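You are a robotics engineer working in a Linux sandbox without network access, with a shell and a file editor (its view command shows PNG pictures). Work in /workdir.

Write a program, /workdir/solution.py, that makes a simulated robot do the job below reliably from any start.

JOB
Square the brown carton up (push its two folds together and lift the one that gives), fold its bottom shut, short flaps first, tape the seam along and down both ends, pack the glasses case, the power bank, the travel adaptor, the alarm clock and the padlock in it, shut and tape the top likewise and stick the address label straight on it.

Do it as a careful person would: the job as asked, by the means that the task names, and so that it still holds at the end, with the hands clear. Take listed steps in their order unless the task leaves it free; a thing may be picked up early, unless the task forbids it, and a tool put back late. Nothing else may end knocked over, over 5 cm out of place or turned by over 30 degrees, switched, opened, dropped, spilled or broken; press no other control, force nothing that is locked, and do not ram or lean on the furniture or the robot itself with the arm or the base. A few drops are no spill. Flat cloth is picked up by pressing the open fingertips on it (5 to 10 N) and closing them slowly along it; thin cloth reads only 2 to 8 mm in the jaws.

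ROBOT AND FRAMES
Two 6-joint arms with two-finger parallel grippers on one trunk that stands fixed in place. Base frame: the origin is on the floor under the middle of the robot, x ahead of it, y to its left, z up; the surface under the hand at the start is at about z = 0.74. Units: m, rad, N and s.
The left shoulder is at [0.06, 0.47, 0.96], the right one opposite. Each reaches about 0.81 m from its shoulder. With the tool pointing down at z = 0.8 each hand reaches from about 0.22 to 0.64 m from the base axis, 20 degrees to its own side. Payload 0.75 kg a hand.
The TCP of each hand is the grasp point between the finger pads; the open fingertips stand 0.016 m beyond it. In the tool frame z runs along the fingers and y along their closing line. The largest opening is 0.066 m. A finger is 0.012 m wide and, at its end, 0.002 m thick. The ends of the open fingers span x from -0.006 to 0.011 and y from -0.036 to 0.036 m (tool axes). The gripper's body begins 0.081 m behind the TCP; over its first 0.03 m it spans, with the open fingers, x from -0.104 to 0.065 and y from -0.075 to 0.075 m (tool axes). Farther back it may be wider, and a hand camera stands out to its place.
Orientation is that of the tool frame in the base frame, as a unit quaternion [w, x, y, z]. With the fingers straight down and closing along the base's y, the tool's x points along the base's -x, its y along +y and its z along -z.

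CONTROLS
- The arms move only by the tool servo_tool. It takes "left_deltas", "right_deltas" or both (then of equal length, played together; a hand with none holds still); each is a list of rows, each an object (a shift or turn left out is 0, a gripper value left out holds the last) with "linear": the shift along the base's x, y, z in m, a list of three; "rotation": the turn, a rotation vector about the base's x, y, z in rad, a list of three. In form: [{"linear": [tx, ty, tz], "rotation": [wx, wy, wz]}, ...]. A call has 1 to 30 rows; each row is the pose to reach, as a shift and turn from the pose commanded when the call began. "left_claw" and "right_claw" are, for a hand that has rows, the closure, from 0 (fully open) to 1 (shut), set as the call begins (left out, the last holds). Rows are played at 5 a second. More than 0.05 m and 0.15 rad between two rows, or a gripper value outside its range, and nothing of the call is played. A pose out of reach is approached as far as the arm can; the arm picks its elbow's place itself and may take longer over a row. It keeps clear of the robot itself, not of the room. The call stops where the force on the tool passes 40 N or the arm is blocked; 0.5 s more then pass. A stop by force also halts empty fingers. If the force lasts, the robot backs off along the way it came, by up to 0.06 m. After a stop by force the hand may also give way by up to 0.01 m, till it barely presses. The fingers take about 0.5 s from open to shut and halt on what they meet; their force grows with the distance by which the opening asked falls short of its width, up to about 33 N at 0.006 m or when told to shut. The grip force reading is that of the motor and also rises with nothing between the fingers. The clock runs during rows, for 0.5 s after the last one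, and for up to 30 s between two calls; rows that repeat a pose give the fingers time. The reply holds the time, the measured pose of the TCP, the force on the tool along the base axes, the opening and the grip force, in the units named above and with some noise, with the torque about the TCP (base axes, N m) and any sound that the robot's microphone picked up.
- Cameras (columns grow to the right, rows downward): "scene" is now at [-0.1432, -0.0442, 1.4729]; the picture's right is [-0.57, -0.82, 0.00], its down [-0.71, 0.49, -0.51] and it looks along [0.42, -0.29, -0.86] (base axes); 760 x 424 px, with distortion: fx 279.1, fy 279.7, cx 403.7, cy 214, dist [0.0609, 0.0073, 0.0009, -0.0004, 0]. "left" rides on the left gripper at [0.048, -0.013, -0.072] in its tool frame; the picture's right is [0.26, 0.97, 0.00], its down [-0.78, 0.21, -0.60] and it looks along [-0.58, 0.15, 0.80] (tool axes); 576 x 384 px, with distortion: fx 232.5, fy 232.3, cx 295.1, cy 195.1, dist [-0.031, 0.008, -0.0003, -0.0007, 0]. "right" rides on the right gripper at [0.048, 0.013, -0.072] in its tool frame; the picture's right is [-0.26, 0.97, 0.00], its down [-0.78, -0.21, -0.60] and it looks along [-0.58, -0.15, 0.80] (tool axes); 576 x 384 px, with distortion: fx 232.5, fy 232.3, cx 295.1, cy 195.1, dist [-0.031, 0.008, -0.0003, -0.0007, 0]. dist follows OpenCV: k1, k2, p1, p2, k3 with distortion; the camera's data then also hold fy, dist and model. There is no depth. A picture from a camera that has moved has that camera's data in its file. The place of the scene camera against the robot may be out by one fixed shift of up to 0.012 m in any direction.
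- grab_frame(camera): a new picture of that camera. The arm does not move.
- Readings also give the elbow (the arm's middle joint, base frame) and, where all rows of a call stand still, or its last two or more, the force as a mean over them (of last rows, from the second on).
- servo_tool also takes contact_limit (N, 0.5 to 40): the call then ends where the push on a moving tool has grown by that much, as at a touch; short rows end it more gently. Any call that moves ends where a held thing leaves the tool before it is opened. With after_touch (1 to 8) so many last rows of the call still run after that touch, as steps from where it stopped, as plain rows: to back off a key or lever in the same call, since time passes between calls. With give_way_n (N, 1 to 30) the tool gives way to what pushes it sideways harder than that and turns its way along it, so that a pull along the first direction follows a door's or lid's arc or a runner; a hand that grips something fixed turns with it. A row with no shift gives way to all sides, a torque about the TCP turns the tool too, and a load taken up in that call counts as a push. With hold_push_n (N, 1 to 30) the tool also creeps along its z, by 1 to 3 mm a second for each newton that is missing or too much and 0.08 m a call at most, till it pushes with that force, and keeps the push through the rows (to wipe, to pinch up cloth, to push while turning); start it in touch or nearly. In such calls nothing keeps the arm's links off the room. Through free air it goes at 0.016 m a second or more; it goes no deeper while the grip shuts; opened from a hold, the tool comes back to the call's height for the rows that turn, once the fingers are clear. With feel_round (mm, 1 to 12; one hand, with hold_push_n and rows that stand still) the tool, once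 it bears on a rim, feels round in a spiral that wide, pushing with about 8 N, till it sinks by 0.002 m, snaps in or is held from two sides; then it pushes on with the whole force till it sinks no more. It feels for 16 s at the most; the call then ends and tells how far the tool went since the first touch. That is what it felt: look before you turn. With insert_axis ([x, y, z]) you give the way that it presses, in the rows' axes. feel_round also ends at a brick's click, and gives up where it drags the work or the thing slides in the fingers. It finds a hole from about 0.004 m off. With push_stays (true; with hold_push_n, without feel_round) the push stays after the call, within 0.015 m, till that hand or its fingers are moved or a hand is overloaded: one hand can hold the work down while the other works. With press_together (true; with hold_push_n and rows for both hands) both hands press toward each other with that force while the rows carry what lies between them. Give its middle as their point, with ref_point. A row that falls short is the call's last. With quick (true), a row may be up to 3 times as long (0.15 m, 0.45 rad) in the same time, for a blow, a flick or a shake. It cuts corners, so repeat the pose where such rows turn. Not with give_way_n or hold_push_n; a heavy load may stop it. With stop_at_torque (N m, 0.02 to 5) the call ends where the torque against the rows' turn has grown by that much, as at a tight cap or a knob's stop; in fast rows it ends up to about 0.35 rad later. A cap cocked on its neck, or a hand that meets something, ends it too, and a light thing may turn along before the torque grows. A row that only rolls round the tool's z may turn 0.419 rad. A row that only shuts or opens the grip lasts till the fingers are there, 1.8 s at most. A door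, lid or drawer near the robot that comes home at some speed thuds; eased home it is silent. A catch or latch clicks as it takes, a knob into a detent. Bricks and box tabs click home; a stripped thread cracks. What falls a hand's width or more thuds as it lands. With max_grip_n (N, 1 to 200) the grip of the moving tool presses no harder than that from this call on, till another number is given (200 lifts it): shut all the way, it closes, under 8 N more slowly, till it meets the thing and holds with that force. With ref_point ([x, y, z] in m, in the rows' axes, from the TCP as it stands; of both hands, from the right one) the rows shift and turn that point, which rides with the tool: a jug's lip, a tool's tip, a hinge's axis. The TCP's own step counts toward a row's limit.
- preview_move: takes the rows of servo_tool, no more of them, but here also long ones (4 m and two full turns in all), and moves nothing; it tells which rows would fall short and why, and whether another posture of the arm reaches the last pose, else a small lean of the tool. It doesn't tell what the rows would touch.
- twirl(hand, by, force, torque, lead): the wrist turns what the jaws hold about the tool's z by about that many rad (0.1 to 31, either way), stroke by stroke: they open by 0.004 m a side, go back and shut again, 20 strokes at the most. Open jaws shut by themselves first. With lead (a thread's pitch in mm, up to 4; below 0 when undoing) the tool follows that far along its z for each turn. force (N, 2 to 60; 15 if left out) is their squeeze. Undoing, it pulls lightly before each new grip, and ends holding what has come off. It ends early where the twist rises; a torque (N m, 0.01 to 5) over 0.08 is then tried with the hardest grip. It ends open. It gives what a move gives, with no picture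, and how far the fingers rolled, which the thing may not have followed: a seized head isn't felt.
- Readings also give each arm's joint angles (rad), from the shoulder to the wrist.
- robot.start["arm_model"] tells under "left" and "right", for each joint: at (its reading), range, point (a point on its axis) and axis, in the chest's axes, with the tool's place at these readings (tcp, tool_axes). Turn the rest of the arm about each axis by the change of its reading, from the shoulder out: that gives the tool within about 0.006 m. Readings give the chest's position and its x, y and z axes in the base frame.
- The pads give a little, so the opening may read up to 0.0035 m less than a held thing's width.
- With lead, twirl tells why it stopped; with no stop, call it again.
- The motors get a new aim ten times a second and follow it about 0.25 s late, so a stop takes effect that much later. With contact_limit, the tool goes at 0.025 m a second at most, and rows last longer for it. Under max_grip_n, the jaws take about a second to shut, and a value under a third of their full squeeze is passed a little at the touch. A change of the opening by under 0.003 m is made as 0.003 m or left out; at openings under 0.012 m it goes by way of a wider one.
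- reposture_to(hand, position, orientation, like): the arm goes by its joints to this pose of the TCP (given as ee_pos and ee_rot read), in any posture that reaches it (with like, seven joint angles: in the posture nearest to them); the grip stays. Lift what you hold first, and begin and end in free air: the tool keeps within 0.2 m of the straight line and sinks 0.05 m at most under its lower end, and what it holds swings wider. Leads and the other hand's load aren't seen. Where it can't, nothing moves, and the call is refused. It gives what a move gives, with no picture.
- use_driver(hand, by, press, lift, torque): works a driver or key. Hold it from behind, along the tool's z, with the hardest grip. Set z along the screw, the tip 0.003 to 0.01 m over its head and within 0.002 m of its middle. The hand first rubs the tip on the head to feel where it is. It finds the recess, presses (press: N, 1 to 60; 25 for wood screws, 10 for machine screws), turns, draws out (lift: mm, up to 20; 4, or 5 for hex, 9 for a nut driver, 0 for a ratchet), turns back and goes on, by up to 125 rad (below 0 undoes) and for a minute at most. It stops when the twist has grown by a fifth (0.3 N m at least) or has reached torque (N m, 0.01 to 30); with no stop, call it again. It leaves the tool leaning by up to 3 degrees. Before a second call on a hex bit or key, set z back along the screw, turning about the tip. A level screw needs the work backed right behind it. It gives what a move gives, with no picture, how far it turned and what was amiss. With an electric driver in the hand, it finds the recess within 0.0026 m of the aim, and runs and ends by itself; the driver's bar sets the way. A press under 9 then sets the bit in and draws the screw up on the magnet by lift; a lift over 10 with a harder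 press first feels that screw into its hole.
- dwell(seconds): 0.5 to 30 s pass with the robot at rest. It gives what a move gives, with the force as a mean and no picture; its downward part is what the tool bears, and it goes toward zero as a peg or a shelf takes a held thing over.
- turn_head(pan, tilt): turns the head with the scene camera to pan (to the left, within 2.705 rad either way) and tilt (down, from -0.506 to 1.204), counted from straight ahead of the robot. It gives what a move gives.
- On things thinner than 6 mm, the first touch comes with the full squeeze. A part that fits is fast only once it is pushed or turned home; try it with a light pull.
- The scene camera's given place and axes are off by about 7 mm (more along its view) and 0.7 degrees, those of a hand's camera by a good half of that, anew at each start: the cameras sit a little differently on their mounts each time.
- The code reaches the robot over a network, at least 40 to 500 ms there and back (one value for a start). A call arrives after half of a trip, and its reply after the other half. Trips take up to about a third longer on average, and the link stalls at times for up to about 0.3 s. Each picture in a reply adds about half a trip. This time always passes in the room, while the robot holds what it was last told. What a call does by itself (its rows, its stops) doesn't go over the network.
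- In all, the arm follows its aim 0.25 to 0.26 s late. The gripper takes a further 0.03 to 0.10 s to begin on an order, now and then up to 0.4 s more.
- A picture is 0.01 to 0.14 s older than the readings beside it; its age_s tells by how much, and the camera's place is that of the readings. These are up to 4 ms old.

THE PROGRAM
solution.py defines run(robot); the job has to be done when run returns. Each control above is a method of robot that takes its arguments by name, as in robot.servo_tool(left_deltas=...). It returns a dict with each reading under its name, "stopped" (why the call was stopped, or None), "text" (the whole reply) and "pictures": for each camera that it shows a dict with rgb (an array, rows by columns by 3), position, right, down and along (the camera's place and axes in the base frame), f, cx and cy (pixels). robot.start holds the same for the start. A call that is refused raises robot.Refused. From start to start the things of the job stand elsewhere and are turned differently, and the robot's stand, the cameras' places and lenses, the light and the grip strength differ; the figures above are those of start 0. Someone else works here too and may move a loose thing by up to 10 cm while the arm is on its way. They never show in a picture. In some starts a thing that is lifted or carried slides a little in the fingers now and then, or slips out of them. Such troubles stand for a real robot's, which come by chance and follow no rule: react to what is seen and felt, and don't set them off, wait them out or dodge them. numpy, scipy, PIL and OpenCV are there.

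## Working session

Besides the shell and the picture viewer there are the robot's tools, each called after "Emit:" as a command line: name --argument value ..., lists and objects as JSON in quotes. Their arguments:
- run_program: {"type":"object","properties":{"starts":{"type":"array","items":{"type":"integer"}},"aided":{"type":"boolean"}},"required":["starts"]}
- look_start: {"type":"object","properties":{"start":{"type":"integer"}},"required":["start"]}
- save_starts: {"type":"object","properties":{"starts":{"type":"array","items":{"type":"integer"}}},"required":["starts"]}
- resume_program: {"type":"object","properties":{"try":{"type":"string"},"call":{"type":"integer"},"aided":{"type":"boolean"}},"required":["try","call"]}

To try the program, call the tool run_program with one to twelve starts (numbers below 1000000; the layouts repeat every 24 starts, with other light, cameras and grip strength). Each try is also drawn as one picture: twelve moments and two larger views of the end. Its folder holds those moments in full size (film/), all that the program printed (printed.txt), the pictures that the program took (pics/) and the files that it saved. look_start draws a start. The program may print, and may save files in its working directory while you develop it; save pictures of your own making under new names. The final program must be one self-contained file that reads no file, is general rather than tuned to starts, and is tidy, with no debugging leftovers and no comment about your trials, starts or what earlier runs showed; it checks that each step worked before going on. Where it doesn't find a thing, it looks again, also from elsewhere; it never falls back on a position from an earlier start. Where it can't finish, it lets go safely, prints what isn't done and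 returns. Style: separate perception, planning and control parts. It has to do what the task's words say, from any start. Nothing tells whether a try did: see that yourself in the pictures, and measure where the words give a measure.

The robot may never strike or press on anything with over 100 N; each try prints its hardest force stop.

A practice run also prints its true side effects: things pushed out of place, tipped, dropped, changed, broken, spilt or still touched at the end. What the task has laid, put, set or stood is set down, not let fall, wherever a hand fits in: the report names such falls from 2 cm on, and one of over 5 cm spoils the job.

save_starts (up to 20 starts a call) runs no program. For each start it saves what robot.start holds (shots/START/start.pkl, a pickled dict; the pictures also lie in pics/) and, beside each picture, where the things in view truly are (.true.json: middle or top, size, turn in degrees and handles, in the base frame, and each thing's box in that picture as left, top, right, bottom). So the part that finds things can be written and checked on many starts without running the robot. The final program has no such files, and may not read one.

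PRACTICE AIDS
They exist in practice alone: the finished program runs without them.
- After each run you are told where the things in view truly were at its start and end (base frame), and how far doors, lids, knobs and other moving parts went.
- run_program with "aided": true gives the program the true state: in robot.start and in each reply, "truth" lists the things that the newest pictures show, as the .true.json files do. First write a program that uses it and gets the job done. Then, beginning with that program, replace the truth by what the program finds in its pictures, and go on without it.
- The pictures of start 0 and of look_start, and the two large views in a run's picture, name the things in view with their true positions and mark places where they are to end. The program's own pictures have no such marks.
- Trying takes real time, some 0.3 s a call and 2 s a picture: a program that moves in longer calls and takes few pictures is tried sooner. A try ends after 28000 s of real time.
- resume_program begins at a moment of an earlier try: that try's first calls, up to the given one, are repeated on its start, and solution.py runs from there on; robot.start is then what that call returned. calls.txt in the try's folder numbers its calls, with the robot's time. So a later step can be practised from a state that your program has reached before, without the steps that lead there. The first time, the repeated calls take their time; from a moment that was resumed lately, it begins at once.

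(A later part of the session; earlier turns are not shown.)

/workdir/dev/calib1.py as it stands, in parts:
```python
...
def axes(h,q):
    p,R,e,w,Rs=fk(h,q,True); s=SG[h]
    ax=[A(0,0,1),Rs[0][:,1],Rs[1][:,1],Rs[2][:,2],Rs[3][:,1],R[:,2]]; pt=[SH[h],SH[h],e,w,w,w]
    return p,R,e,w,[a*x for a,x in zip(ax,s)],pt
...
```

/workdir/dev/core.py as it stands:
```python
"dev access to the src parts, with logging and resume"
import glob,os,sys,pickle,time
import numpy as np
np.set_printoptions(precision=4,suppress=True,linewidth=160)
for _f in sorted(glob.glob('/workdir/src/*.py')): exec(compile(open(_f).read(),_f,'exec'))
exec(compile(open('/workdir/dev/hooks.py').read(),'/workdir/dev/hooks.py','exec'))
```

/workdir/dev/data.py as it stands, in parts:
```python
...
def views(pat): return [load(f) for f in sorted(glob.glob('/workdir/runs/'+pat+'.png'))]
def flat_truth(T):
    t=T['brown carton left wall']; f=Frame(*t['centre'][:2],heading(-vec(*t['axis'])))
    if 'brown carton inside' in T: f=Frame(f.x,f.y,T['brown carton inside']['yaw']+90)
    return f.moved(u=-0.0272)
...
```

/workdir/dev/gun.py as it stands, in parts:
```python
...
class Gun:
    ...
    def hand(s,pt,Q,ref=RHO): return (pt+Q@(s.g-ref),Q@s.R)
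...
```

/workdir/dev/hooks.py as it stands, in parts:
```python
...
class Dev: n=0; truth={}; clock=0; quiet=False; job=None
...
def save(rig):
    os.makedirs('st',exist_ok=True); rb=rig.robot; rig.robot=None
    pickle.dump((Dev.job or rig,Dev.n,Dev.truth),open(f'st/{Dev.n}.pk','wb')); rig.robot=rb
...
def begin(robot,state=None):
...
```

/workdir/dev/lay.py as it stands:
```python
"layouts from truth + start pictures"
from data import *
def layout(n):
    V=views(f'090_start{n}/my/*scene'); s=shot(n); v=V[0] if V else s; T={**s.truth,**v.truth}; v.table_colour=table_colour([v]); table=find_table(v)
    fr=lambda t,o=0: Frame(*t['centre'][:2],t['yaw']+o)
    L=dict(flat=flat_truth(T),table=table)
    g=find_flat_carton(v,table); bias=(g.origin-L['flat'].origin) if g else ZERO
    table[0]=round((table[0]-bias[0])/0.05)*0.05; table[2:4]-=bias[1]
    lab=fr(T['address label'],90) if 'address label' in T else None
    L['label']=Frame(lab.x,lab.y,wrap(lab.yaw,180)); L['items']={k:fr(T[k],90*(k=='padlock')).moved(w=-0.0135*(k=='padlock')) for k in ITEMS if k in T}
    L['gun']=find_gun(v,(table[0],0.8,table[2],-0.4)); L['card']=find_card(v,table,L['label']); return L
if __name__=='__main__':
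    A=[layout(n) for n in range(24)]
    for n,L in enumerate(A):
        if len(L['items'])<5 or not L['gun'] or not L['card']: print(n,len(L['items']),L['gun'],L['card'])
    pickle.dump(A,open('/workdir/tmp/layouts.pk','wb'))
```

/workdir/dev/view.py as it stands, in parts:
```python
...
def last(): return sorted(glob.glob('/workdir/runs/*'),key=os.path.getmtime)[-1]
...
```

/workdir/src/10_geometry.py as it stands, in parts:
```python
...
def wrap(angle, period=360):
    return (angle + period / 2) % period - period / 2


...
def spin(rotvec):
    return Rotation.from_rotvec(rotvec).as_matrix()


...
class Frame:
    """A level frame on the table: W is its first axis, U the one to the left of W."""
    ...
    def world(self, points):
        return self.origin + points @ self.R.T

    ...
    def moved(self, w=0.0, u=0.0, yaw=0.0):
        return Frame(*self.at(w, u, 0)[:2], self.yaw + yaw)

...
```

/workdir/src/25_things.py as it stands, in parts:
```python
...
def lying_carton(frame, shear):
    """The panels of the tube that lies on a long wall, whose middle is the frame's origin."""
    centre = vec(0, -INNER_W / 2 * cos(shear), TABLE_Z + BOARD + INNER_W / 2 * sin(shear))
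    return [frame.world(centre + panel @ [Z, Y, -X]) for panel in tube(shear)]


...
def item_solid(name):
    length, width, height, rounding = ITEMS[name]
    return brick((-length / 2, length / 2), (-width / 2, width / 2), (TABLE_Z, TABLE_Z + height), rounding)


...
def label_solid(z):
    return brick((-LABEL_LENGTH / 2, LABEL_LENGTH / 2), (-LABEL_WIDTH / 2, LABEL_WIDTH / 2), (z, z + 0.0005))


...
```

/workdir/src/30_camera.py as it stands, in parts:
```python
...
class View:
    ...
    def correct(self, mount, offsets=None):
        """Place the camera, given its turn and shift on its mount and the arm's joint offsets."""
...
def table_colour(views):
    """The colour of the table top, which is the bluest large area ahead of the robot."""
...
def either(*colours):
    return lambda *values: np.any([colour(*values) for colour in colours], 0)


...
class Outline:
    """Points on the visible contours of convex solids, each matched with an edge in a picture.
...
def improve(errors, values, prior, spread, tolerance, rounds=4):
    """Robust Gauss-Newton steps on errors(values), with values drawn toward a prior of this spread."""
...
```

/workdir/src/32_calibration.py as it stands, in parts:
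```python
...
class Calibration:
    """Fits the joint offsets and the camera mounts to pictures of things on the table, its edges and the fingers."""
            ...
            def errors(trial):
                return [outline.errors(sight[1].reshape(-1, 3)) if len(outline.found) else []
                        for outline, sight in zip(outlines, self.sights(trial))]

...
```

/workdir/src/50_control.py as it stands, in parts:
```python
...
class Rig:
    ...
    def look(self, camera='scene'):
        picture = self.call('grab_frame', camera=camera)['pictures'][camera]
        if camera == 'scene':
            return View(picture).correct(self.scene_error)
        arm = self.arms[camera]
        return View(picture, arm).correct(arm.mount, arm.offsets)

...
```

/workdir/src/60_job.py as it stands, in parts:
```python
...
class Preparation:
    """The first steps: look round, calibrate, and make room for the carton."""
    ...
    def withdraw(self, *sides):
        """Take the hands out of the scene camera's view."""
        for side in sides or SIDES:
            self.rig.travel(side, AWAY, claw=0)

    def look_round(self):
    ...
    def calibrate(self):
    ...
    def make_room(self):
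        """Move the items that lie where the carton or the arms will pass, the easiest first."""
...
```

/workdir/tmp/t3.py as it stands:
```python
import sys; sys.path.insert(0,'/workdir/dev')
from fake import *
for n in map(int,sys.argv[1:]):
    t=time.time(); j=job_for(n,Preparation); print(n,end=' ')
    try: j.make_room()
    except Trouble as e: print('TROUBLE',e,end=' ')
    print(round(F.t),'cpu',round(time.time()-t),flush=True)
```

```bash
cd /workdir; cat dev/hooks.py dev/view.py; time python3 dev/lay.py; rm -f tmp/plan*.pk; (python3 tmp/t3.py 0 1 3 7 > tmp/o1 2>&1 & python3 tmp/t3.py 11 12 14 23 > tmp/o2 2>&1; wait); cat tmp/o1 tmp/o2
```

```text
import os,sys,glob,pickle,time
class Dev: n=0; truth={}; clock=0; quiet=False; job=None
_call=Rig.call
def _logged(s,control,**a):
    Dev.n+=1; r=_call(s,control,**a); Dev.clock=r.get('clock',Dev.clock)
    for t in r.get('truth',[]): Dev.truth[t['name']]=dict(t,n=Dev.n)
    if control in('servo_tool','reposture_to'):
        for k in SIDES:
            if k+'_deltas' in a or a.get('hand')==k:
                h=s.arms[k]; p,R=h.pose; dp,dR=h.aim
                print(f"[{Dev.n} t={Dev.clock:.0f}] {k[0]} p={p.round(3)} e={((p-dp)*1000).round().astype(int)} re={deg(rotvec_of(R@dR.T)).round().astype(int)} f={np.round(r[k+'_wrist_force']).astype(int)} op={h.opening}")
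    for l in r['text'].split('\n'):
        if l.startswith(('heard','stopped')) or 'leant' in l: print('   >>',Dev.n,l[:150])
    if control=='grab_frame':
        c=a['camera']; os.makedirs('my',exist_ok=True); p=r['pictures'][c]; name=f'my/{Dev.n:03d}_{c}'; cv2.imwrite(name+'.png',p['rgb'][:,:,::-1])
        pickle.dump({'pic':{k:v for k,v in p.items() if k!='rgb'},'truth':r.get('truth'),'arms':{k:dict(s.arms[k].__dict__) for k in SIDES},'scene_error':s.scene_error},open(name+'.pkl','wb'))
    return r
Rig.call=_logged
def save(rig):
    os.makedirs('st',exist_ok=True); rb=rig.robot; rig.robot=None
    pickle.dump((Dev.job or rig,Dev.n,Dev.truth),open(f'st/{Dev.n}.pk','wb')); rig.robot=rb
def _saving(f):
    def g(s,*a,**k):
        try: return f(s,*a,**k)
        finally: save(s)
    return g
for _n in('play','reposture','wait'): setattr(Rig,_n,_saving(getattr(Rig,_n)))
def flaps(*only):
    out=[]; o2=[]
    for n,t in Dev.truth.items():
        if t['n']!=Dev.n: continue
        if 'now' in t:
            if abs(t['now'])>0.5: out.append(f"{n.replace('brown carton ','').replace(' flap','').replace(' wall','').replace(' bottom','B').replace(' top','T')}={t['now']:g}")
        elif n=='brown carton' or any(o in n for o in only) or ('tape' in n and 'gun' not in n): o2.append(f"{n.split()[-1]} {t.get('centre',t.get('top'))} yaw {t.get('yaw')} tilt {t.get('tilt')}")
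    print('    T',' '.join(sorted(out)),'|','; '.join(o2))
def see(rig,c='scene',*only):
    rig.call('grab_frame',camera=c); flaps(*only); save(rig)
def begin(robot,state=None):
    sys.stdout=open('log.txt','w',buffering=1); rig=Rig(robot)
    if state:
        f=glob.glob(f'/workdir/runs/{state[0]:03d}_*/st/{state[1]}.pk*')[0]; d=pickle.load(open(f,'rb'))
        if f.endswith('pk'):
            o,Dev.n,Dev.truth=d; getattr(o,'rig',o).robot=robot; return o
        Dev.n,Dev.truth=d['n'],d['truth']
        for k,h in rig.arms.items(): e=d[k]; h.offsets=e['off']; h.commanded=e['cp'],e['cR']; h.posture=e['dq']; h.direction=e['dir']; h.reading=e['q']; h.read_position=e['rp']; h.opening=e['open']
        rig.right.mount=np.r_[rad([-0.41,-0.37,0.13]),0.0047,0.0001,-0.0033]; rig.left.mount=np.r_[rad([-0.14,-0.25,0.33]),0,-0.0003,0.0044]
    return rig
import sys,glob,os,cv2
sys.path.insert(0,'/workdir/tmp'); from mont import *
# view.py run [cols] [scale] [filter...]
def last(): return sorted(glob.glob('/workdir/runs/*'),key=os.path.getmtime)[-1]
run=sys.argv[1]; run=last() if run=='last' else glob.glob(f'/workdir/runs/{run}*')[0]
cols=int(sys.argv[2]); sc=float(sys.argv[3]); flt=sys.argv[4:]
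crop=None
if flt and flt[0].startswith('c:'): crop=list(map(int,flt[0][2:].split(','))); flt=flt[1:]
ims=[]
for f in sorted(glob.glob(run+'/my/*.png')):
    b=os.path.basename(f)
    if flt and not any(x in b for x in flt): continue
    i=cv2.imread(f)
    if 'scene' in b:
        if crop: i=i[crop[1]:crop[3],crop[0]:crop[2]]; i=cv2.resize(i,None,fx=576/i.shape[1],fy=576/i.shape[1],interpolation=cv2.INTER_CUBIC)
    else: i=cv2.rotate(i,cv2.ROTATE_180)
    i=i.copy(); cv2.putText(i,b[:-4],(4,16),0,0.55,(0,0,255),2); ims.append(i)
cv2.imwrite('/workdir/tmp/v.png',montage(ims,cols,sc)); print(run,len(ims))
0 case:l90/0>(0.30,0.04) bank:r90/0>(0.28,-0.66) cloc:r90/0>(0.34,-0.74) adap:r90/0>(0.26,-0.76) padl:r90/-12>(0.30,-0.84) 115 cpu 36
1 cloc:r90/0>(0.28,0.02) bank:r90/0>(0.28,-0.76) adap:r90/0>(0.26,-0.84) 93 cpu 24
3 case:r75/0>(0.44,-0.88) adap:r90/0>(0.36,-0.94) cloc:r60/0>(0.50,0.02) 70 cpu 16
7 bank:r60/0>(0.36,-0.70) adap:r90/0>(0.44,-0.76) padl:r45/0>(0.38,-0.82) 71 cpu 18
11 adap:l90/0>(0.40,0.20) padl:l45/0>(0.56,0.08) 41 cpu 11
12 case:r75/0>(0.40,-0.84) adap:r90/0>(0.38,-0.74) bank:r75/0>(0.38,-0.94) 70 cpu 16
14 bank:l90/0>(0.54,0.30) cloc:r120/12>(0.36,-0.54) adap:l120/12>(0.62,0.34) 79 cpu 20
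23 padl:r90/0>(0.30,-0.62) cloc:r90/0>(0.40,-0.70) adap:r75/0>(0.34,-0.74) 63 cpu 25
real	0m4.590s
user	0m4.240s
sys	0m0.342s
```

```bash
cd /workdir; cat > solution.py <<'E'
import sys; sys.path.insert(0,'/workdir/dev')
from core import *
import traceback
def run(robot):
    begin(robot); j=Dev.job=Preparation(robot); t=time.process_time()
    try:
        j.look_round(); j.calibrate()
        print('CAL',{s:deg(a.offsets).round(1) for s,a in j.rig.arms.items()},time.process_time()-t); errs(j); save(j.rig)
        j.make_room(); j.withdraw(); j.bench.look(); errs(j); save(j.rig)
    except Exception: traceback.print_exc(file=sys.stdout)
E
cat >> dev/hooks.py <<'E'
def errs(j):
    o=[]
    for k,f in j.bench.places.items():
        t=Dev.truth.get({'label':'address label','carton':'brown carton left wall','gun':'tape gun'}.get(k,k))
        if t and f and k!='carton':
            c=f.moved(w=0.0135*(k=='padlock')); o.append(f"{k.split()[-1][:4]} {((c.origin-t['centre'])[:2]*1000).round().astype(int)} {wrap(f.yaw-t['yaw'],90):.0f}")
    print('ERR',Dev.n,'; '.join(o))
_solve=Calibration.solve
def _s(s):
    r=_solve(s); print('CAL share',round(r,2)); return r
Calibration.solve=_s
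_plan_move=plan_move
def plan_move(name,*a):
    c=_plan_move(name,*a); print('MOVE',name,c.side,c.hold,c.spot); return c
E
sed -i 's/        symmetry = 360 if name == .padlock. else 720 \/ len(holds(name)) \* 9/        symmetry = 360 \/ len(holds(name, True))/' src/60_job.py; grep -n symmetry src/60_job.py
```

```text
70:        symmetry = 360 / len(holds(name, True))
76:            seen = Frame(seen.x, seen.y, frame.yaw + wrap(seen.yaw - frame.yaw, symmetry))
```

Emit:
run_program --starts '[0,3,14]' --aided true

```text
start 0: the program ran to its end; ended at 195 s after 66 calls; force stops 0; side effects: none; picture: runs/091_start0/film.png
truly, at the start (base frame, m): brown carton middle [0.463, -0.35, 0.742], turned -74.0 degrees; glasses case middle [0.347, 0.028, 0.757], turned 35.0 degrees; brown carton inside top [0.423, -0.362, 0.841], turned -74.0 degrees; power bank middle [0.388, -0.081, 0.751], turned -9.0 degrees; travel adaptor middle [0.293, -0.174, 0.759], turned 52.0 degrees; alarm clock middle [0.413, -0.169, 0.752], turned -84.0 degrees; padlock middle [0.582, -0.141, 0.749], turned -131.0 degrees; address label middle [0.545, 0.013, 0.815], turned -107.0 degrees; label feeder middle [0.563, 0.008, 0.777], turned -107.0 degrees; brown carton left bottom flap middle [0.365, -0.349, 0.749], turned to 0.0 degrees (shut 90.0, open 0.0); brown carton front bottom flap middle [0.369, -0.377, 0.742], turned to 0.0 degrees (shut 90.0, open 0.0); brown carton left wall middle [0.455, -0.324, 0.749], turned to 2.0 degrees (shut 90.0, open 0.0); brown carton back bottom flap middle [0.422, -0.564, 0.752], turned to 0.0 degrees (shut 90.0, open 0.0); brown carton back wall middle [0.516, -0.538, 0.752], turned to 178.0 degrees (shut 90.0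, open 0.0); brown carton left top flap middle [0.546, -0.298, 0.749], turned to 0.0 degrees (shut 90.0, open 0.0); brown carton front top flap middle [0.557, -0.324, 0.742], turned to 0.0 degrees (shut 90.0, open 0.0)
truly, at the end (base frame, m): glasses case middle [0.328, 0.043, 0.757], turned 0.0 degrees; brown carton inside top [0.423, -0.362, 0.841], turned -74.0 degrees; power bank middle [0.387, -0.083, 0.751], turned -8.0 degrees; travel adaptor middle [0.293, -0.174, 0.759], turned 52.0 degrees; alarm clock middle [0.413, -0.169, 0.752], turned -84.0 degrees; padlock middle [0.582, -0.141, 0.749], turned -131.0 degrees; address label middle [0.545, 0.013, 0.815], turned -107.0 degrees; label feeder middle [0.563, 0.008, 0.777], turned -107.0 degrees; brown carton left wall middle [0.455, -0.324, 0.749], turned to 2.0 degrees (shut 90.0, open 0.0); brown carton left bottom flap middle [0.365, -0.349, 0.749], turned to 0.0 degrees (shut 90.0, open 0.0); brown carton left top flap middle [0.546, -0.298, 0.749], turned to 0.0 degrees (shut 90.0, open 0.0); brown carton front bottom flap middle [0.369, -0.377, 0.742], turned to 0.0 degrees (shut 90.0, open 0.0); folded teal t-shirt middle [0.419, 0.655, 0.771], turned -89.0 degrees; folded teal t-shirt middle [0.411, 0.646, 0.75], turned -91.0 degrees
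truly, parts that move: brown carton left bottom flap turns from 90 (shut) to 0 (open) degrees: 0 at the start, 0 to 0 on the way, 0 at the end; brown carton front bottom flap turns from 90 (shut) to 0 (open) degrees: 0 at the start, 0 to 0 on the way, 0 at the end; brown carton left wall turns from 90 (shut) to 0 (open) degrees: 2 at the start, 2 to 2 on the way, 2 at the end; brown carton back bottom flap turns from 90 (shut) to 0 (open) degrees: 0 at the start, 0 to 0 on the way, 0 at the end; brown carton back wall turns from 90 (shut) to 0 (open) degrees: 178 at the start, 178 to 178 on the way, 178 at the end; brown carton left top flap turns from 90 (shut) to 0 (open) degrees: 0 at the start, 0 to 0 on the way, 0 at the end; brown carton front top flap turns from 90 (shut) to 0 (open) degrees: 0 at the start, 0 to 0 on the way, 0 at the end; brown carton right bottom flap turns from 90 (shut) to 0 (open) degrees: -0 at the start, -0 to -0 on the way, -0 at the end

start 3: the program ran to its end; ended at 213 s after 88 calls; force stops 0; side effects: none; picture: runs/091_start3/film.png
truly, at the start (base frame, m): glasses case middle [0.442, -0.014, 0.757], turned 3.0 degrees; brown carton inside top [0.403, -0.376, 0.841], turned -90.0 degrees; power bank middle [0.384, 0.084, 0.751], turned -179.0 degrees; travel adaptor middle [0.417, -0.104, 0.759], turned 49.0 degrees; alarm clock middle [0.505, -0.119, 0.752], turned -79.0 degrees; padlock middle [0.603, 0.049, 0.749], turned -107.0 degrees; address label middle [0.624, -0.125, 0.815], turned -98.0 degrees; folded teal t-shirt middle [0.519, 0.655, 0.771], turned -89.0 degrees; folded teal t-shirt middle [0.511, 0.646, 0.75], turned -91.0 degrees; brown carton left bottom flap middle [0.351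, -0.349, 0.749], turned to 0.0 degrees (shut 90.0, open 0.0); brown carton front bottom flap middle [0.347, -0.376, 0.742], turned to 0.0 degrees (shut 90.0, open 0.0); brown carton left wall middle [0.445, -0.349, 0.749], turned to 2.0 degrees (shut 90.0, open 0.0); brown carton back bottom flap middle [0.347, -0.571, 0.752], turned to 0.0 degrees (shut 90.0, open 0.0); brown carton back wall middle [0.445, -0.571, 0.752], turned to 178.0 degrees (shut 90.0, open 0.0); brown carton left top flap middle [0.539, -0.349, 0.749], turned to 0.0 degrees (shut 90.0, open 0.0); brown carton front top flap middle [0.543, -0.376, 0.742], turned to 0.0 degrees (shut 90.0, open 0.0)
truly, at the end (base frame, m): brown carton middle [0.445, -0.376, 0.742], turned -90.0 degrees; glasses case middle [0.419, -0.885, 0.757], turned 0.0 degrees; brown carton inside top [0.403, -0.376, 0.841], turned -90.0 degrees; power bank middle [0.384, 0.084, 0.751], turned -179.0 degrees; travel adaptor middle [0.35, -0.946, 0.759], turned 60.0 degrees; alarm clock middle [0.496, 0.037, 0.752], turned -30.0 degrees; padlock middle [0.603, 0.049, 0.749], turned -107.0 degrees; address label middle [0.624, -0.125, 0.815], turned -98.0 degrees; brown carton back bottom flap middle [0.347, -0.571, 0.752], turned to 0.0 degrees (shut 90.0, open 0.0); brown carton back wall middle [0.445, -0.571, 0.752], turned to 178.0 degrees (shut 90.0, open 0.0)
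truly, parts that move: brown carton left bottom flap turns from 90 (shut) to 0 (open) degrees: 0 at the start, 0 to 0 on the way, 0 at the end; brown carton front bottom flap turns from 90 (shut) to 0 (open) degrees: 0 at the start, 0 to 0 on the way, 0 at the end; brown carton left wall turns from 90 (shut) to 0 (open) degrees: 2 at the start, 2 to 2 on the way, 2 at the end; brown carton back bottom flap turns from 90 (shut) to 0 (open) degrees: 0 at the start, 0 to 0 on the way, 0 at the end; brown carton back wall turns from 90 (shut) to 0 (open) degrees: 178 at the start, 178 to 178 on the way, 178 at the end; brown carton left top flap turns from 90 (shut) to 0 (open) degrees: 0 at the start, 0 to 0 on the way, 0 at the end; brown carton front top flap turns from 90 (shut) to 0 (open) degrees: 0 at the start, 0 to 0 on the way, 0 at the end; brown carton back top flap turns from 90 (shut) to 0 (open) degrees: 0 at the start, 0 to 0 on the way, 0 at the end

start 14: the program ran to its end; ended at 222 s after 76 calls; force stops 0; side effects: lost adaptor is still touched; picture: runs/091_start14/film.png
truly, at the start (base frame, m): brown carton middle [0.497, -0.145, 0.742], turned -90.0 degrees; glasses case middle [0.437, 0.213, 0.757], turned -2.0 degrees; brown carton inside top [0.455, -0.145, 0.841], turned -90.0 degrees; power bank middle [0.427, 0.128, 0.751], turned 3.0 degrees; travel adaptor middle [0.559, 0.03, 0.759], turned -88.0 degrees; alarm clock middle [0.487, 0.043, 0.752], turned -95.0 degrees; padlock middle [0.41, 0.307, 0.749], turned -45.0 degrees; address label middle [0.63, 0.168, 0.815], turned -90.0 degrees; brown carton left bottom flap middle [0.403, -0.117, 0.749], turned to 0.0 degrees (shut 90.0, open 0.0);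 brown carton front bottom flap middle [0.399, -0.145, 0.742], turned to 0.0 degrees (shut 90.0, open 0.0); label feeder middle [0.648, 0.168, 0.777], turned -90.0 degrees; brown carton left wall middle [0.497, -0.117, 0.749], turned to 2.0 degrees (shut 90.0, open 0.0); brown carton back bottom flap middle [0.399, -0.34, 0.752], turned to 0.0 degrees (shut 90.0, open 0.0); brown carton right bottom flap middle [0.403, -0.368, 0.745], turned to -0.0 degrees (shut 90.0, open 0.0)
truly, at the end (base frame, m): glasses case middle [0.437, 0.213, 0.757], turned -2.0 degrees; brown carton inside top [0.455, -0.145, 0.841], turned -90.0 degrees; power bank middle [0.503, 0.318, 0.751], turned 0.0 degrees; travel adaptor middle [0.556, 0.031, 0.803], turned -92.0 degrees; alarm clock middle [0.441, -0.665, 0.752], turned -92.0 degrees; padlock middle [0.41, 0.307, 0.749], turned -45.0 degrees; address label middle [0.63, 0.168, 0.815], turned -90.0 degrees; label feeder middle [0.648, 0.168, 0.777], turned -90.0 degrees; brown carton left top flap middle [0.591, -0.117, 0.749], turned to 0.0 degrees (shut 90.0, open 0.0); brown carton left wall middle [0.497, -0.117, 0.749], turned to 2.0 degrees (shut 90.0, open 0.0); brown carton front top flap middle [0.595, -0.145, 0.742], turned to 0.0 degrees (shut 90.0, open 0.0); brown carton left bottom flap middle [0.403, -0.117, 0.749], turned to 0.0 degrees (shut 90.0, open 0.0); brown carton front bottom flap middle [0.399, -0.145, 0.742], turned to 0.0 degrees (shut 90.0, open 0.0); brown carton back top flap middle [0.595, -0.34, 0.752], turned to 0.0 degrees (shut 90.0, open 0.0); brown carton back wall middle [0.497, -0.34, 0.752], turned to 178.0 degrees (shut 90.0, open 0.0); leaflet middle [0.921, -0.218, 0.873], turned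 -90.0 degrees
truly, parts that move: brown carton left bottom flap turns from 90 (shut) to 0 (open) degrees: 0 at the start, 0 to 0 on the way, 0 at the end; brown carton front bottom flap turns from 90 (shut) to 0 (open) degrees: 0 at the start, 0 to 0 on the way, 0 at the end; brown carton left wall turns from 90 (shut) to 0 (open) degrees: 2 at the start, 2 to 2 on the way, 2 at the end; brown carton back bottom flap turns from 90 (shut) to 0 (open) degrees: 0 at the start, 0 to 0 on the way, 0 at the end; brown carton right bottom flap turns from 90 (shut) to 0 (open) degrees: -0 at the start, -0 to -0 on the way, -0 at the end; brown carton left top flap turns from 90 (shut) to 0 (open) degrees: 0 at the start, 0 to 0 on the way, 0 at the end; brown carton front top flap turns from 90 (shut) to 0 (open) degrees: 0 at the start, 0 to 0 on the way, 0 at the end; brown carton back wall turns from 90 (shut) to 0 (open) degrees: 178 at the start, 178 to 178 on the way, 178 at the end
```

```bash
cd /workdir; for s in 0 3 14; do echo == $s; grep -vE '^\[' runs/091_start$s/log.txt | grep -v '^    ' | cut -c1-260; done; tail -22 runs/091_start0/log.txt | head -12;  grep '^\[' runs/091_start14/log.txt | tail -14
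```

```text
== 0
CAL share 0.83
CAL {'left': array([ 0.2, -0.3, -0. ,  1.7,  0.7, -2.6]), 'right': array([-2.7, -0.7,  0.7,  4.7,  3. , -2.1])} 22.812765672
ERR 47 labe [-9 -6] 0; case [-8 -4] -2; bank [-10  -5] -1; adap [-7 -4] -0; cloc [-9 -4] 4; padl [-8 -5] 2
MOVE glasses case left (0, 90, 0) (0.3200, 0.0400, 0.0)
MOVE power bank right (0, 90, 0) (0.2800, -0.6400, 120.0)
   >> 66 stopped in row 4 (right hand): the held thing left the tool; the commanded pose is now the measured one
Traceback (most recent call last):
  File "solution.py", line 9, in run
  File "/workdir/src/60_job.py", line 138, in make_room
  File "/workdir/src/60_job.py", line 108, in carry
  File "/workdir/src/60_job.py", line 93, in take
  File "/workdir/src/50_control.py", line 162, in move
  File "/workdir/dev/hooks.py", line 24, in g
  File "/workdir/src/50_control.py", line 143, in play
core.Stopped: stopped in row 4 (right hand): the held thing left the tool; the commanded pose is now the measured one
== 3
CAL share 0.83
CAL {'left': array([ 0.3,  0.2, -0.5, -1.1, -0.1,  0. ]), 'right': array([-0.9, -0.1,  0.3,  3. , -2. ,  2.9])} 17.721484288
ERR 45 labe [3 4] -0; case [3 4] -0; bank [2 4] -0; adap [-7  9] 12; cloc [6 5] -1; padl [9 5] 1
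MOVE glasses case right (0, 75, 0) (0.4400, -0.8800, 0.0)
MOVE travel adaptor right (0, 90, 0) (0.3600, -0.9400, 60.0)
MOVE alarm clock right (0, 45, 0) (0.5000, 0.0400, 60.0)
ERR 88 labe [3 4] -0; case [21  5] 0; bank [2 4] -0; adap [10  6] 0; cloc [4 3] 0; padl [9 5] 1
== 14
CAL share 0.89
CAL {'left': array([-0.1,  0.1, -0.3, -0.4,  0.6, -2.3]), 'right': array([-1.3, -0.4,  0. ,  4.3, -0.3, -0. ])} 20.464084526
ERR 46 labe [-1  3] 0; case [-1  1] 1; bank [0 3] -0; adap [14  4] -1; cloc [0 3] 3; padl [0 2] 3
MOVE power bank left (0, 90, 0) (0.5000, 0.3200, 0.0)
MOVE alarm clock right (270, 120, 12) (0.4400, -0.6600, 0.0)
MOVE travel adaptor left (0, 45, -12) (0.6200, 0.3000, 300.0)
Traceback (most recent call last):
  File "/workdir/src/50_control.py", line 89, in call
Refused: row 10 steps farther than a row can; nothing moved

The above exception was the direct cause of the following exception:

Traceback (most recent call last):
  File "solution.py", line 9, in run
  File "/workdir/src/60_job.py", line 138, in make_room
  File "/workdir/src/60_job.py", line 110, in carry
  File "/workdir/src/50_control.py", line 204, in travel
  File "/workdir/dev/hooks.py", line 24, in g
  File "/workdir/src/50_control.py", line 139, in play
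  File "/workdir/dev/hooks.py", line 5, in _logged
  File "/workdir/src/50_control.py", line 91, in call
core.Trouble: servo_tool was refused: row 10 steps farther than a row can; nothing moved
Traceback (most recent call last):
  File "solution.py", line 9, in run
    j.make_room(); j.withdraw(); j.bench.look(); errs(j); save(j.rig)
    ~~~~~~~~~~~^^
  File "/workdir/src/60_job.py", line 138, in make_room
    self.carry(name, wanted * out_of_the_way(name, SPOTS, swept + (0, 0, 0, 0.01)))
    ~~~~~~~~~~^^^^^^^^^^^^^^^^^^^^^^^^^^^^^^^^^^^^^^^^^^^^^^^^^^^^^^^^^^^^^^^^^^^^^
  File "/workdir/src/60_job.py", line 108, in carry
    self.take(side, name, hold)
    ~~~~~~~~~^^^^^^^^^^^^^^^^^^
  File "/workdir/src/60_job.py", line 93, in take
    rig.move(0.08, **{side: shifted(grasp, 0.055 * Z)})
[61 t=185] r p=[0.484 0.029 0.81 ] e=[ 1 -1  3] re=[0 0 0] f=[-8 -9  3] op=0.066
[62 t=187] r p=[0.49  0.042 0.764] e=[2 0 5] re=[0 0 0] f=[-12 -14   5] op=0.066
[63 t=189] r p=[0.491 0.044 0.764] e=[2 2 5] re=[0 0 0] f=[-11 -12   5] op=0.0567
[64 t=191] r p=[0.488 0.043 0.815] e=[0 1 1] re=[0 0 0] f=[14 16 -6] op=0.0567
[65 t=196] r p=[ 0.441 -0.664  0.81 ] e=[ 0 -1  1] re=[0 0 0] f=[1 0 2] op=0.0549
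[66 t=198] r p=[ 0.442 -0.665  0.769] e=[ 2 -1 11] re=[ 0  0 -1] f=[-11   5  22] op=0.0549
[67 t=200] r p=[ 0.443 -0.666  0.766] e=[ 3 -2  8] re=[ 0  0 -1] f=[-6  4 16] op=0.066
[68 t=202] r p=[ 0.436 -0.678  0.816] e=[ 1  1 -1] re=[0 0 0] f=[ 1 -1 -7] op=0.066
[69 t=208] r p=[ 0.179 -0.615  1.088] e=[ 3  0 -1] re=[0 0 0] f=[ 2 -1  4] op=0.066
[70 t=214] l p=[0.547 0.037 0.827] e=[-2 -3  3] re=[0 0 0] f=[-9 10  4] op=0.0635
[72 t=216] l p=[0.561 0.039 0.808] e=[0 0 3] re=[0 0 0] f=[-10  13   3] op=0.0635
[73 t=218] l p=[0.58  0.032 0.764] e=[ 0 -4  5] re=[0 0 0] f=[-11  12   7] op=0.0635
[74 t=220] l p=[0.582 0.031 0.765] e=[ 1 -4  5] re=[ 0 -1 -1] f=[-3  2  5] op=0.0505
[75 t=222] l p=[0.579 0.035 0.81 ] e=[-1 -1 -4] re=[0 0 0] f=[ 10 -11  -9] op=0.0493
```

```bash
cd /workdir; grep -E '^\[(5|6)' runs/091_start0/log.txt | tail -16; python3 dev/view.py 091_start0 3 0.8 049 050 051 052 060 061 062; ls runs/091_start0/my | tail -12
```

```text
[51 t=158] l p=[0.344 0.024 0.814] e=[ 1 -1  3] re=[ 0  0 -1] f=[ 2 -2  4] op=0.0659
[52 t=160] l p=[0.344 0.024 0.764] e=[ 2 -1  3] re=[0 0 0] f=[ 1 -3  3] op=0.0659
[53 t=162] l p=[0.344 0.024 0.763] e=[ 2 -1  2] re=[0 0 0] f=[0 0 6] op=0.051
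[54 t=163] l p=[0.342 0.026 0.814] e=[-1  1 -2] re=[0 0 0] f=[ 0  0 -8] op=0.051
[55 t=165] l p=[0.324 0.04  0.81 ] e=[ 0  0 -1] re=[0 0 0] f=[  9 -15  -5] op=0.051
[56 t=167] l p=[0.324 0.039 0.763] e=[ 0 -1  3] re=[0 0 0] f=[ 1 -2  6] op=0.051
[57 t=169] l p=[0.324 0.039 0.763] e=[ 0 -1  3] re=[ 0  0 -1] f=[ 2 -3  1] op=0.0659
[58 t=171] l p=[0.323 0.04  0.82 ] e=[ 0  0 -1] re=[0 0 0] f=[ 1 -2 -6] op=0.0659
[59 t=180] l p=[0.176 0.618 1.09 ] e=[0 2 0] re=[0 0 0] f=[4 4 5] op=0.0659
[60 t=186] r p=[ 0.421 -0.149  0.876] e=[0 1 1] re=[0 0 0] f=[-10 -10   0] op=0.0659
[61 t=188] r p=[ 0.372 -0.084  0.832] e=[-3  2  1] re=[0 0 0] f=[ -8 -11   3] op=0.0659
[63 t=189] r p=[ 0.378 -0.084  0.814] e=[0 2 3] re=[ 0 -1  0] f=[-4 -5  2] op=0.0659
[64 t=191] r p=[ 0.379 -0.086  0.763] e=[1 0 2] re=[0 0 0] f=[1 1 4] op=0.0659
[65 t=192] r p=[ 0.379 -0.086  0.762] e=[1 0 1] re=[0 0 0] f=[-1 -1  5] op=0.0473
[66 t=194] r p=[ 0.378 -0.086  0.816] e=[ 0 -1  0] re=[0 0 0] f=[-1 -3 -1] op=0.0
/workdir/runs/091_start0 2
039_right.pkl
039_right.png
041_right.pkl
041_right.png
044_right.pkl
044_right.png
047_scene.pkl
047_scene.png
050_left.pkl
050_left.png
062_right.pkl
062_right.png
```

View /workdir/tmp/v.png

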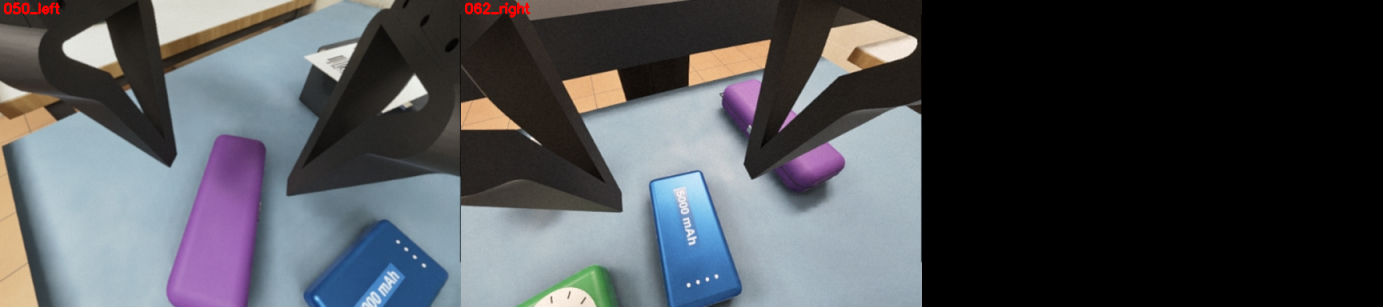

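```bash
cd /workdir; cat > tmp/c1.py <<'E'
import sys; sys.path.insert(0,'/workdir/dev')
from data import *
def things_true(T):
    th=[]
    for k in ITEMS:
        if k in T:
            t=T[k]; f=Frame(*t['centre'][:2],t['yaw']+90*(k=='padlock')).moved(w=-0.0135*(k=='padlock')); th.append((f.world(item_solid(k))[None]+(t['centre'][2]-TABLE_Z-ITEMS[k].height/2)*Z,ITEM_LOOKS[k][0],is_dark))
    if 'address label' in T: t=T['address label']; th.append((Frame(*t['centre'][:2],t['yaw']+90).world(label_solid(LABEL_Z))[None],either(is_white,is_green),is_purple))
    if 'brown carton left wall' in T: th.append((np.array(lying_carton(flat_truth(T),2)),is_board,is_dark))
    return th
def pnp(v,th):
    p0,A0=v.position.copy(),v.axes.copy(); x=np.zeros(6)
    def put(x): v.position=p0+x[3:]; v.axes=spin(x[:3])@A0
    for reach in (25,18,12,8,5,3,2):
        put(x); O=[Outline(v,s,c,reach,cv) for s,c,cv in th]
        def err(x): put(x); return np.concatenate([o.errors(s.reshape(-1,3)) if len(o.found) else [] for o,(s,_,_) in zip(O,th)])
        x=improve(err,x,np.zeros(6),np.r_[rad([3]*3),[0.02]*3],reach/2,3)
    e=err(x); put(x); tcp=v.position+spin(x[:3])@(v.hand[0]-p0) if v.side else None
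    return x,tcp,len(e),np.mean(np.abs(e)<1.2)
if __name__=='__main__':
  for run in sys.argv[1:]:
    V=views(run+'/my/*'); last=V[-1]; T0={}
    for v in V[:16]: T0.update(v.truth)
    print(run)
    for side in SIDES:
        W=[v for v in V if v.cam==side]; tc=table_colour(W[1:8])
        for v in W[1:]:
            v.table_colour=tc; a=last.arms[side]; v.correct(a.mount,a.offsets)
            x,tcp,n,sh=pnp(v,things_true({**T0,**v.truth}))
            print(side[0],os.path.basename(v.file)[:3],'hand',v.hand[0].round(2),'true-est tcp',((tcp-v.hand[0])*1000).round().astype(int),'rot',deg(x[:3]).round(1),n,round(sh,2))
E
python3 tmp/c1.py 091_start0 091_start3 091_start14
```

```text
091_start0
l 010 hand [0.39 0.06 0.93] true-est tcp [ 8  5 -1] rot [-0.1  0.2  0.5] 281 0.88
l 013 hand [ 0.32 -0.01  0.95] true-est tcp [9 4 0] rot [-0.1  0.3  0.5] 310 0.83
l 015 hand [ 0.52 -0.01  0.95] true-est tcp [ 7  6 -4] rot [-0.2  0.6  0.6] 245 0.91
l 017 hand [ 0.29 -0.09  0.95] true-est tcp [9 2 0] rot [ 0.4 -0.1  0.6] 267 0.79
l 020 hand [ 0.41 -0.    0.91] true-est tcp [ 9  4 -2] rot [-0.2  0.7  0.6] 260 0.82
l 023 hand [ 0.35 -0.07  0.9 ] true-est tcp [10  4  0] rot [-0.1  0.3  0.5] 258 0.82
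l 025 hand [ 0.25 -0.09  0.91] true-est tcp [9 2 1] rot [0.2 0.2 0.7] 248 0.83
l 050 hand [0.34 0.03 0.83] true-est tcp [10  5  1] rot [0.1 1.5 0.6] 150 0.95
r 029 hand [ 0.26 -0.47  0.98] true-est tcp [10  0 -2] rot [ 0.8 -0.7  0.7] 200 0.96
r 031 hand [ 0.41 -0.58  0.97] true-est tcp [13  2 -4] rot [ 1.  -0.1  1.1] 199 0.93
r 033 hand [ 0.37 -0.15  0.93] true-est tcp [4 3 1] rot [ 0.6 -0.8  0.8] 200 0.83
r 036 hand [ 0.47 -0.15  0.97] true-est tcp [ 8  6 -3] rot [-0.2  0.2  1. ] 194 0.89
r 039 hand [ 0.56 -0.35  0.97] true-est tcp [10  6 -3] rot [0.6 0.5 1.1] 176 0.94
r 041 hand [ 0.29 -0.54  0.96] true-est tcp [11  0 -4] rot [ 1.3 -0.5  1. ] 139 0.96
r 044 hand [ 0.29 -0.36  0.94] true-est tcp [10  3  5] rot [-0.1 -0.1  0.9] 188 0.91
r 062 hand [ 0.37 -0.08  0.83] true-est tcp [4 5 0] rot [ 0.1 -0.3  0.5] 113 0.89
091_start3
l 010 hand [0.32 0.07 0.95] true-est tcp [-2 -3  3] rot [0.2 0.3 0.1] 250 0.89
l 012 hand [ 0.49 -0.05  0.89] true-est tcp [-4 -4 -2] rot [ 0.   0.1 -0. ] 305 0.82
l 014 hand [ 0.31 -0.02  0.91] true-est tcp [-2 -5 -1] rot [ 0.2  0.  -0.3] 257 0.85
l 017 hand [ 0.26 -0.11  0.9 ] true-est tcp [-2 -2 -1] rot [-0.1 -0.   0.1] 204 0.86
l 020 hand [ 0.36 -0.04  0.99] true-est tcp [-3 -3 -1] rot [-0.3  0.5 -0.2] 278 0.93
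l 022 hand [ 0.29 -0.13  1.01] true-est tcp [-4 -3 -3] rot [ 0.1 -0.6 -0.2] 277 0.95
l 024 hand [0.41 0.05 0.9 ] true-est tcp [-1 -3  1] rot [-0.   0.7  0.2] 243 0.85
r 029 hand [ 0.26 -0.47  0.98] true-est tcp [ 0 -4  1] rot [0.1 0.3 0.1] 141 0.95
r 031 hand [ 0.35 -0.25  0.9 ] true-est tcp [-10  -2  -6] rot [-0.3 -1.9 -0.5] 172 0.88
r 034 hand [ 0.56 -0.32  0.91] true-est tcp [-6 -5 -1] rot [ 0.1 -1.2  0.2] 90 0.94
r 036 hand [ 0.27 -0.36  0.95] true-est tcp [ 1 -3  2] rot [-0.   0.6  0.3] 157 0.89
r 038 hand [ 0.49 -0.2   1.  ] true-est tcp [-7 -3 -1] rot [ 0.  -0.9  0.4] 171 0.96
r 041 hand [ 0.57 -0.42  1.  ] true-est tcp [-6 -3 -2] rot [ 0.5 -0.6 -0.1] 150 0.94
r 043 hand [ 0.26 -0.52  0.96] true-est tcp [ 2 -6  1] rot [0.3 0.6 0.8] 153 0.92
r 048 hand [ 0.44 -0.01  0.83] true-est tcp [-7 -1  0] rot [ 0.1 -0.2 -0.2] 201 0.91
r 050 hand [ 0.46 -0.01  0.81] true-est tcp [-6 -1  1] rot [ 0.2  0.1 -0.4] 149 0.94
r 052 hand [ 0.44 -0.01  0.81] true-est tcp [-5 -2  0] rot [ 0.3 -0.  -0.4] 193 0.94
r 063 hand [ 0.41 -0.09  0.83] true-est tcp [-6 -2  0] rot [-0.1  0.6 -0.1] 142 0.92
r 065 hand [ 0.43 -0.1   0.81] true-est tcp [-5 -1  0] rot [0.  0.7 0.1] 150 0.92
r 077 hand [ 0.49 -0.12  0.82] true-est tcp [-3 -1  2] rot [0.4 1.2 0.5] 117 0.97
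091_start14
l 010 hand [0.34 0.23 0.95] true-est tcp [ 1 -2  3] rot [ 0.2  0.6 -0.2] 243 0.89
l 012 hand [0.59 0.22 0.95] true-est tcp [ 2 -3 -2] rot [-0.   0.5 -0.3] 264 0.91
l 014 hand [0.41 0.07 0.94] true-est tcp [-9 -4 -3] rot [ 0.5 -2.1 -0.4] 285 0.84
l 017 hand [0.5  0.22 0.95] true-est tcp [-1 -3  0] rot [-0.   0.  -0.2] 250 0.93
l 020 hand [0.31 0.09 0.9 ] true-est tcp [ 0 -2  1] rot [-0.   0.3 -0.3] 255 0.88
l 022 hand [ 0.31 -0.04  0.98] true-est tcp [0 3 2] rot [-0.7  0.5 -0.6] 216 0.96
l 025 hand [0.32 0.09 0.92] true-est tcp [ 1 -2  2] rot [-0.2  0.5  0. ] 214 0.88
l 049 hand [0.43 0.13 0.83] true-est tcp [ 2 -3  0] rot [ 0.4  0.9 -0.3] 226 0.93
l 071 hand [0.55 0.04 0.83] true-est tcp [ 2 -4  2] rot [-0.2  0.8  0.1] 108 0.94
r 029 hand [ 0.32 -0.32  0.95] true-est tcp [-5 -1 -2] rot [ 0.  -0.5 -0.3] 183 0.97
r 031 hand [ 0.36 -0.08  0.99] true-est tcp [-4 -3 -2] rot [ 0.2 -0.5 -0.1] 177 0.97
r 034 hand [ 0.48 -0.16  0.91] true-est tcp [-1 -4  0] rot [ 0.1  0.1 -0.1] 169 0.97
r 037 hand [ 0.29 -0.22  0.97] true-est tcp [-5 -2 -2] rot [ 0.1 -0.4 -0.2] 203 0.99
r 040 hand [ 0.41 -0.05  0.9 ] true-est tcp [-1 -5  2] rot [0.5 0.4 0.2] 255 0.93
r 042 hand [ 0.58 -0.35  0.98] true-est tcp [ 1 -4 -2] rot [0.3 0.3 0. ] 207 0.94
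r 044 hand [ 0.41 -0.37  0.93] true-est tcp [-2 -3 -1] rot [ 0.2  0.  -0. ] 217 0.96
r 060 hand [0.48 0.03 0.83] true-est tcp [-1 -4  1] rot [ 1.1  0.  -0.1] 129 0.91
```

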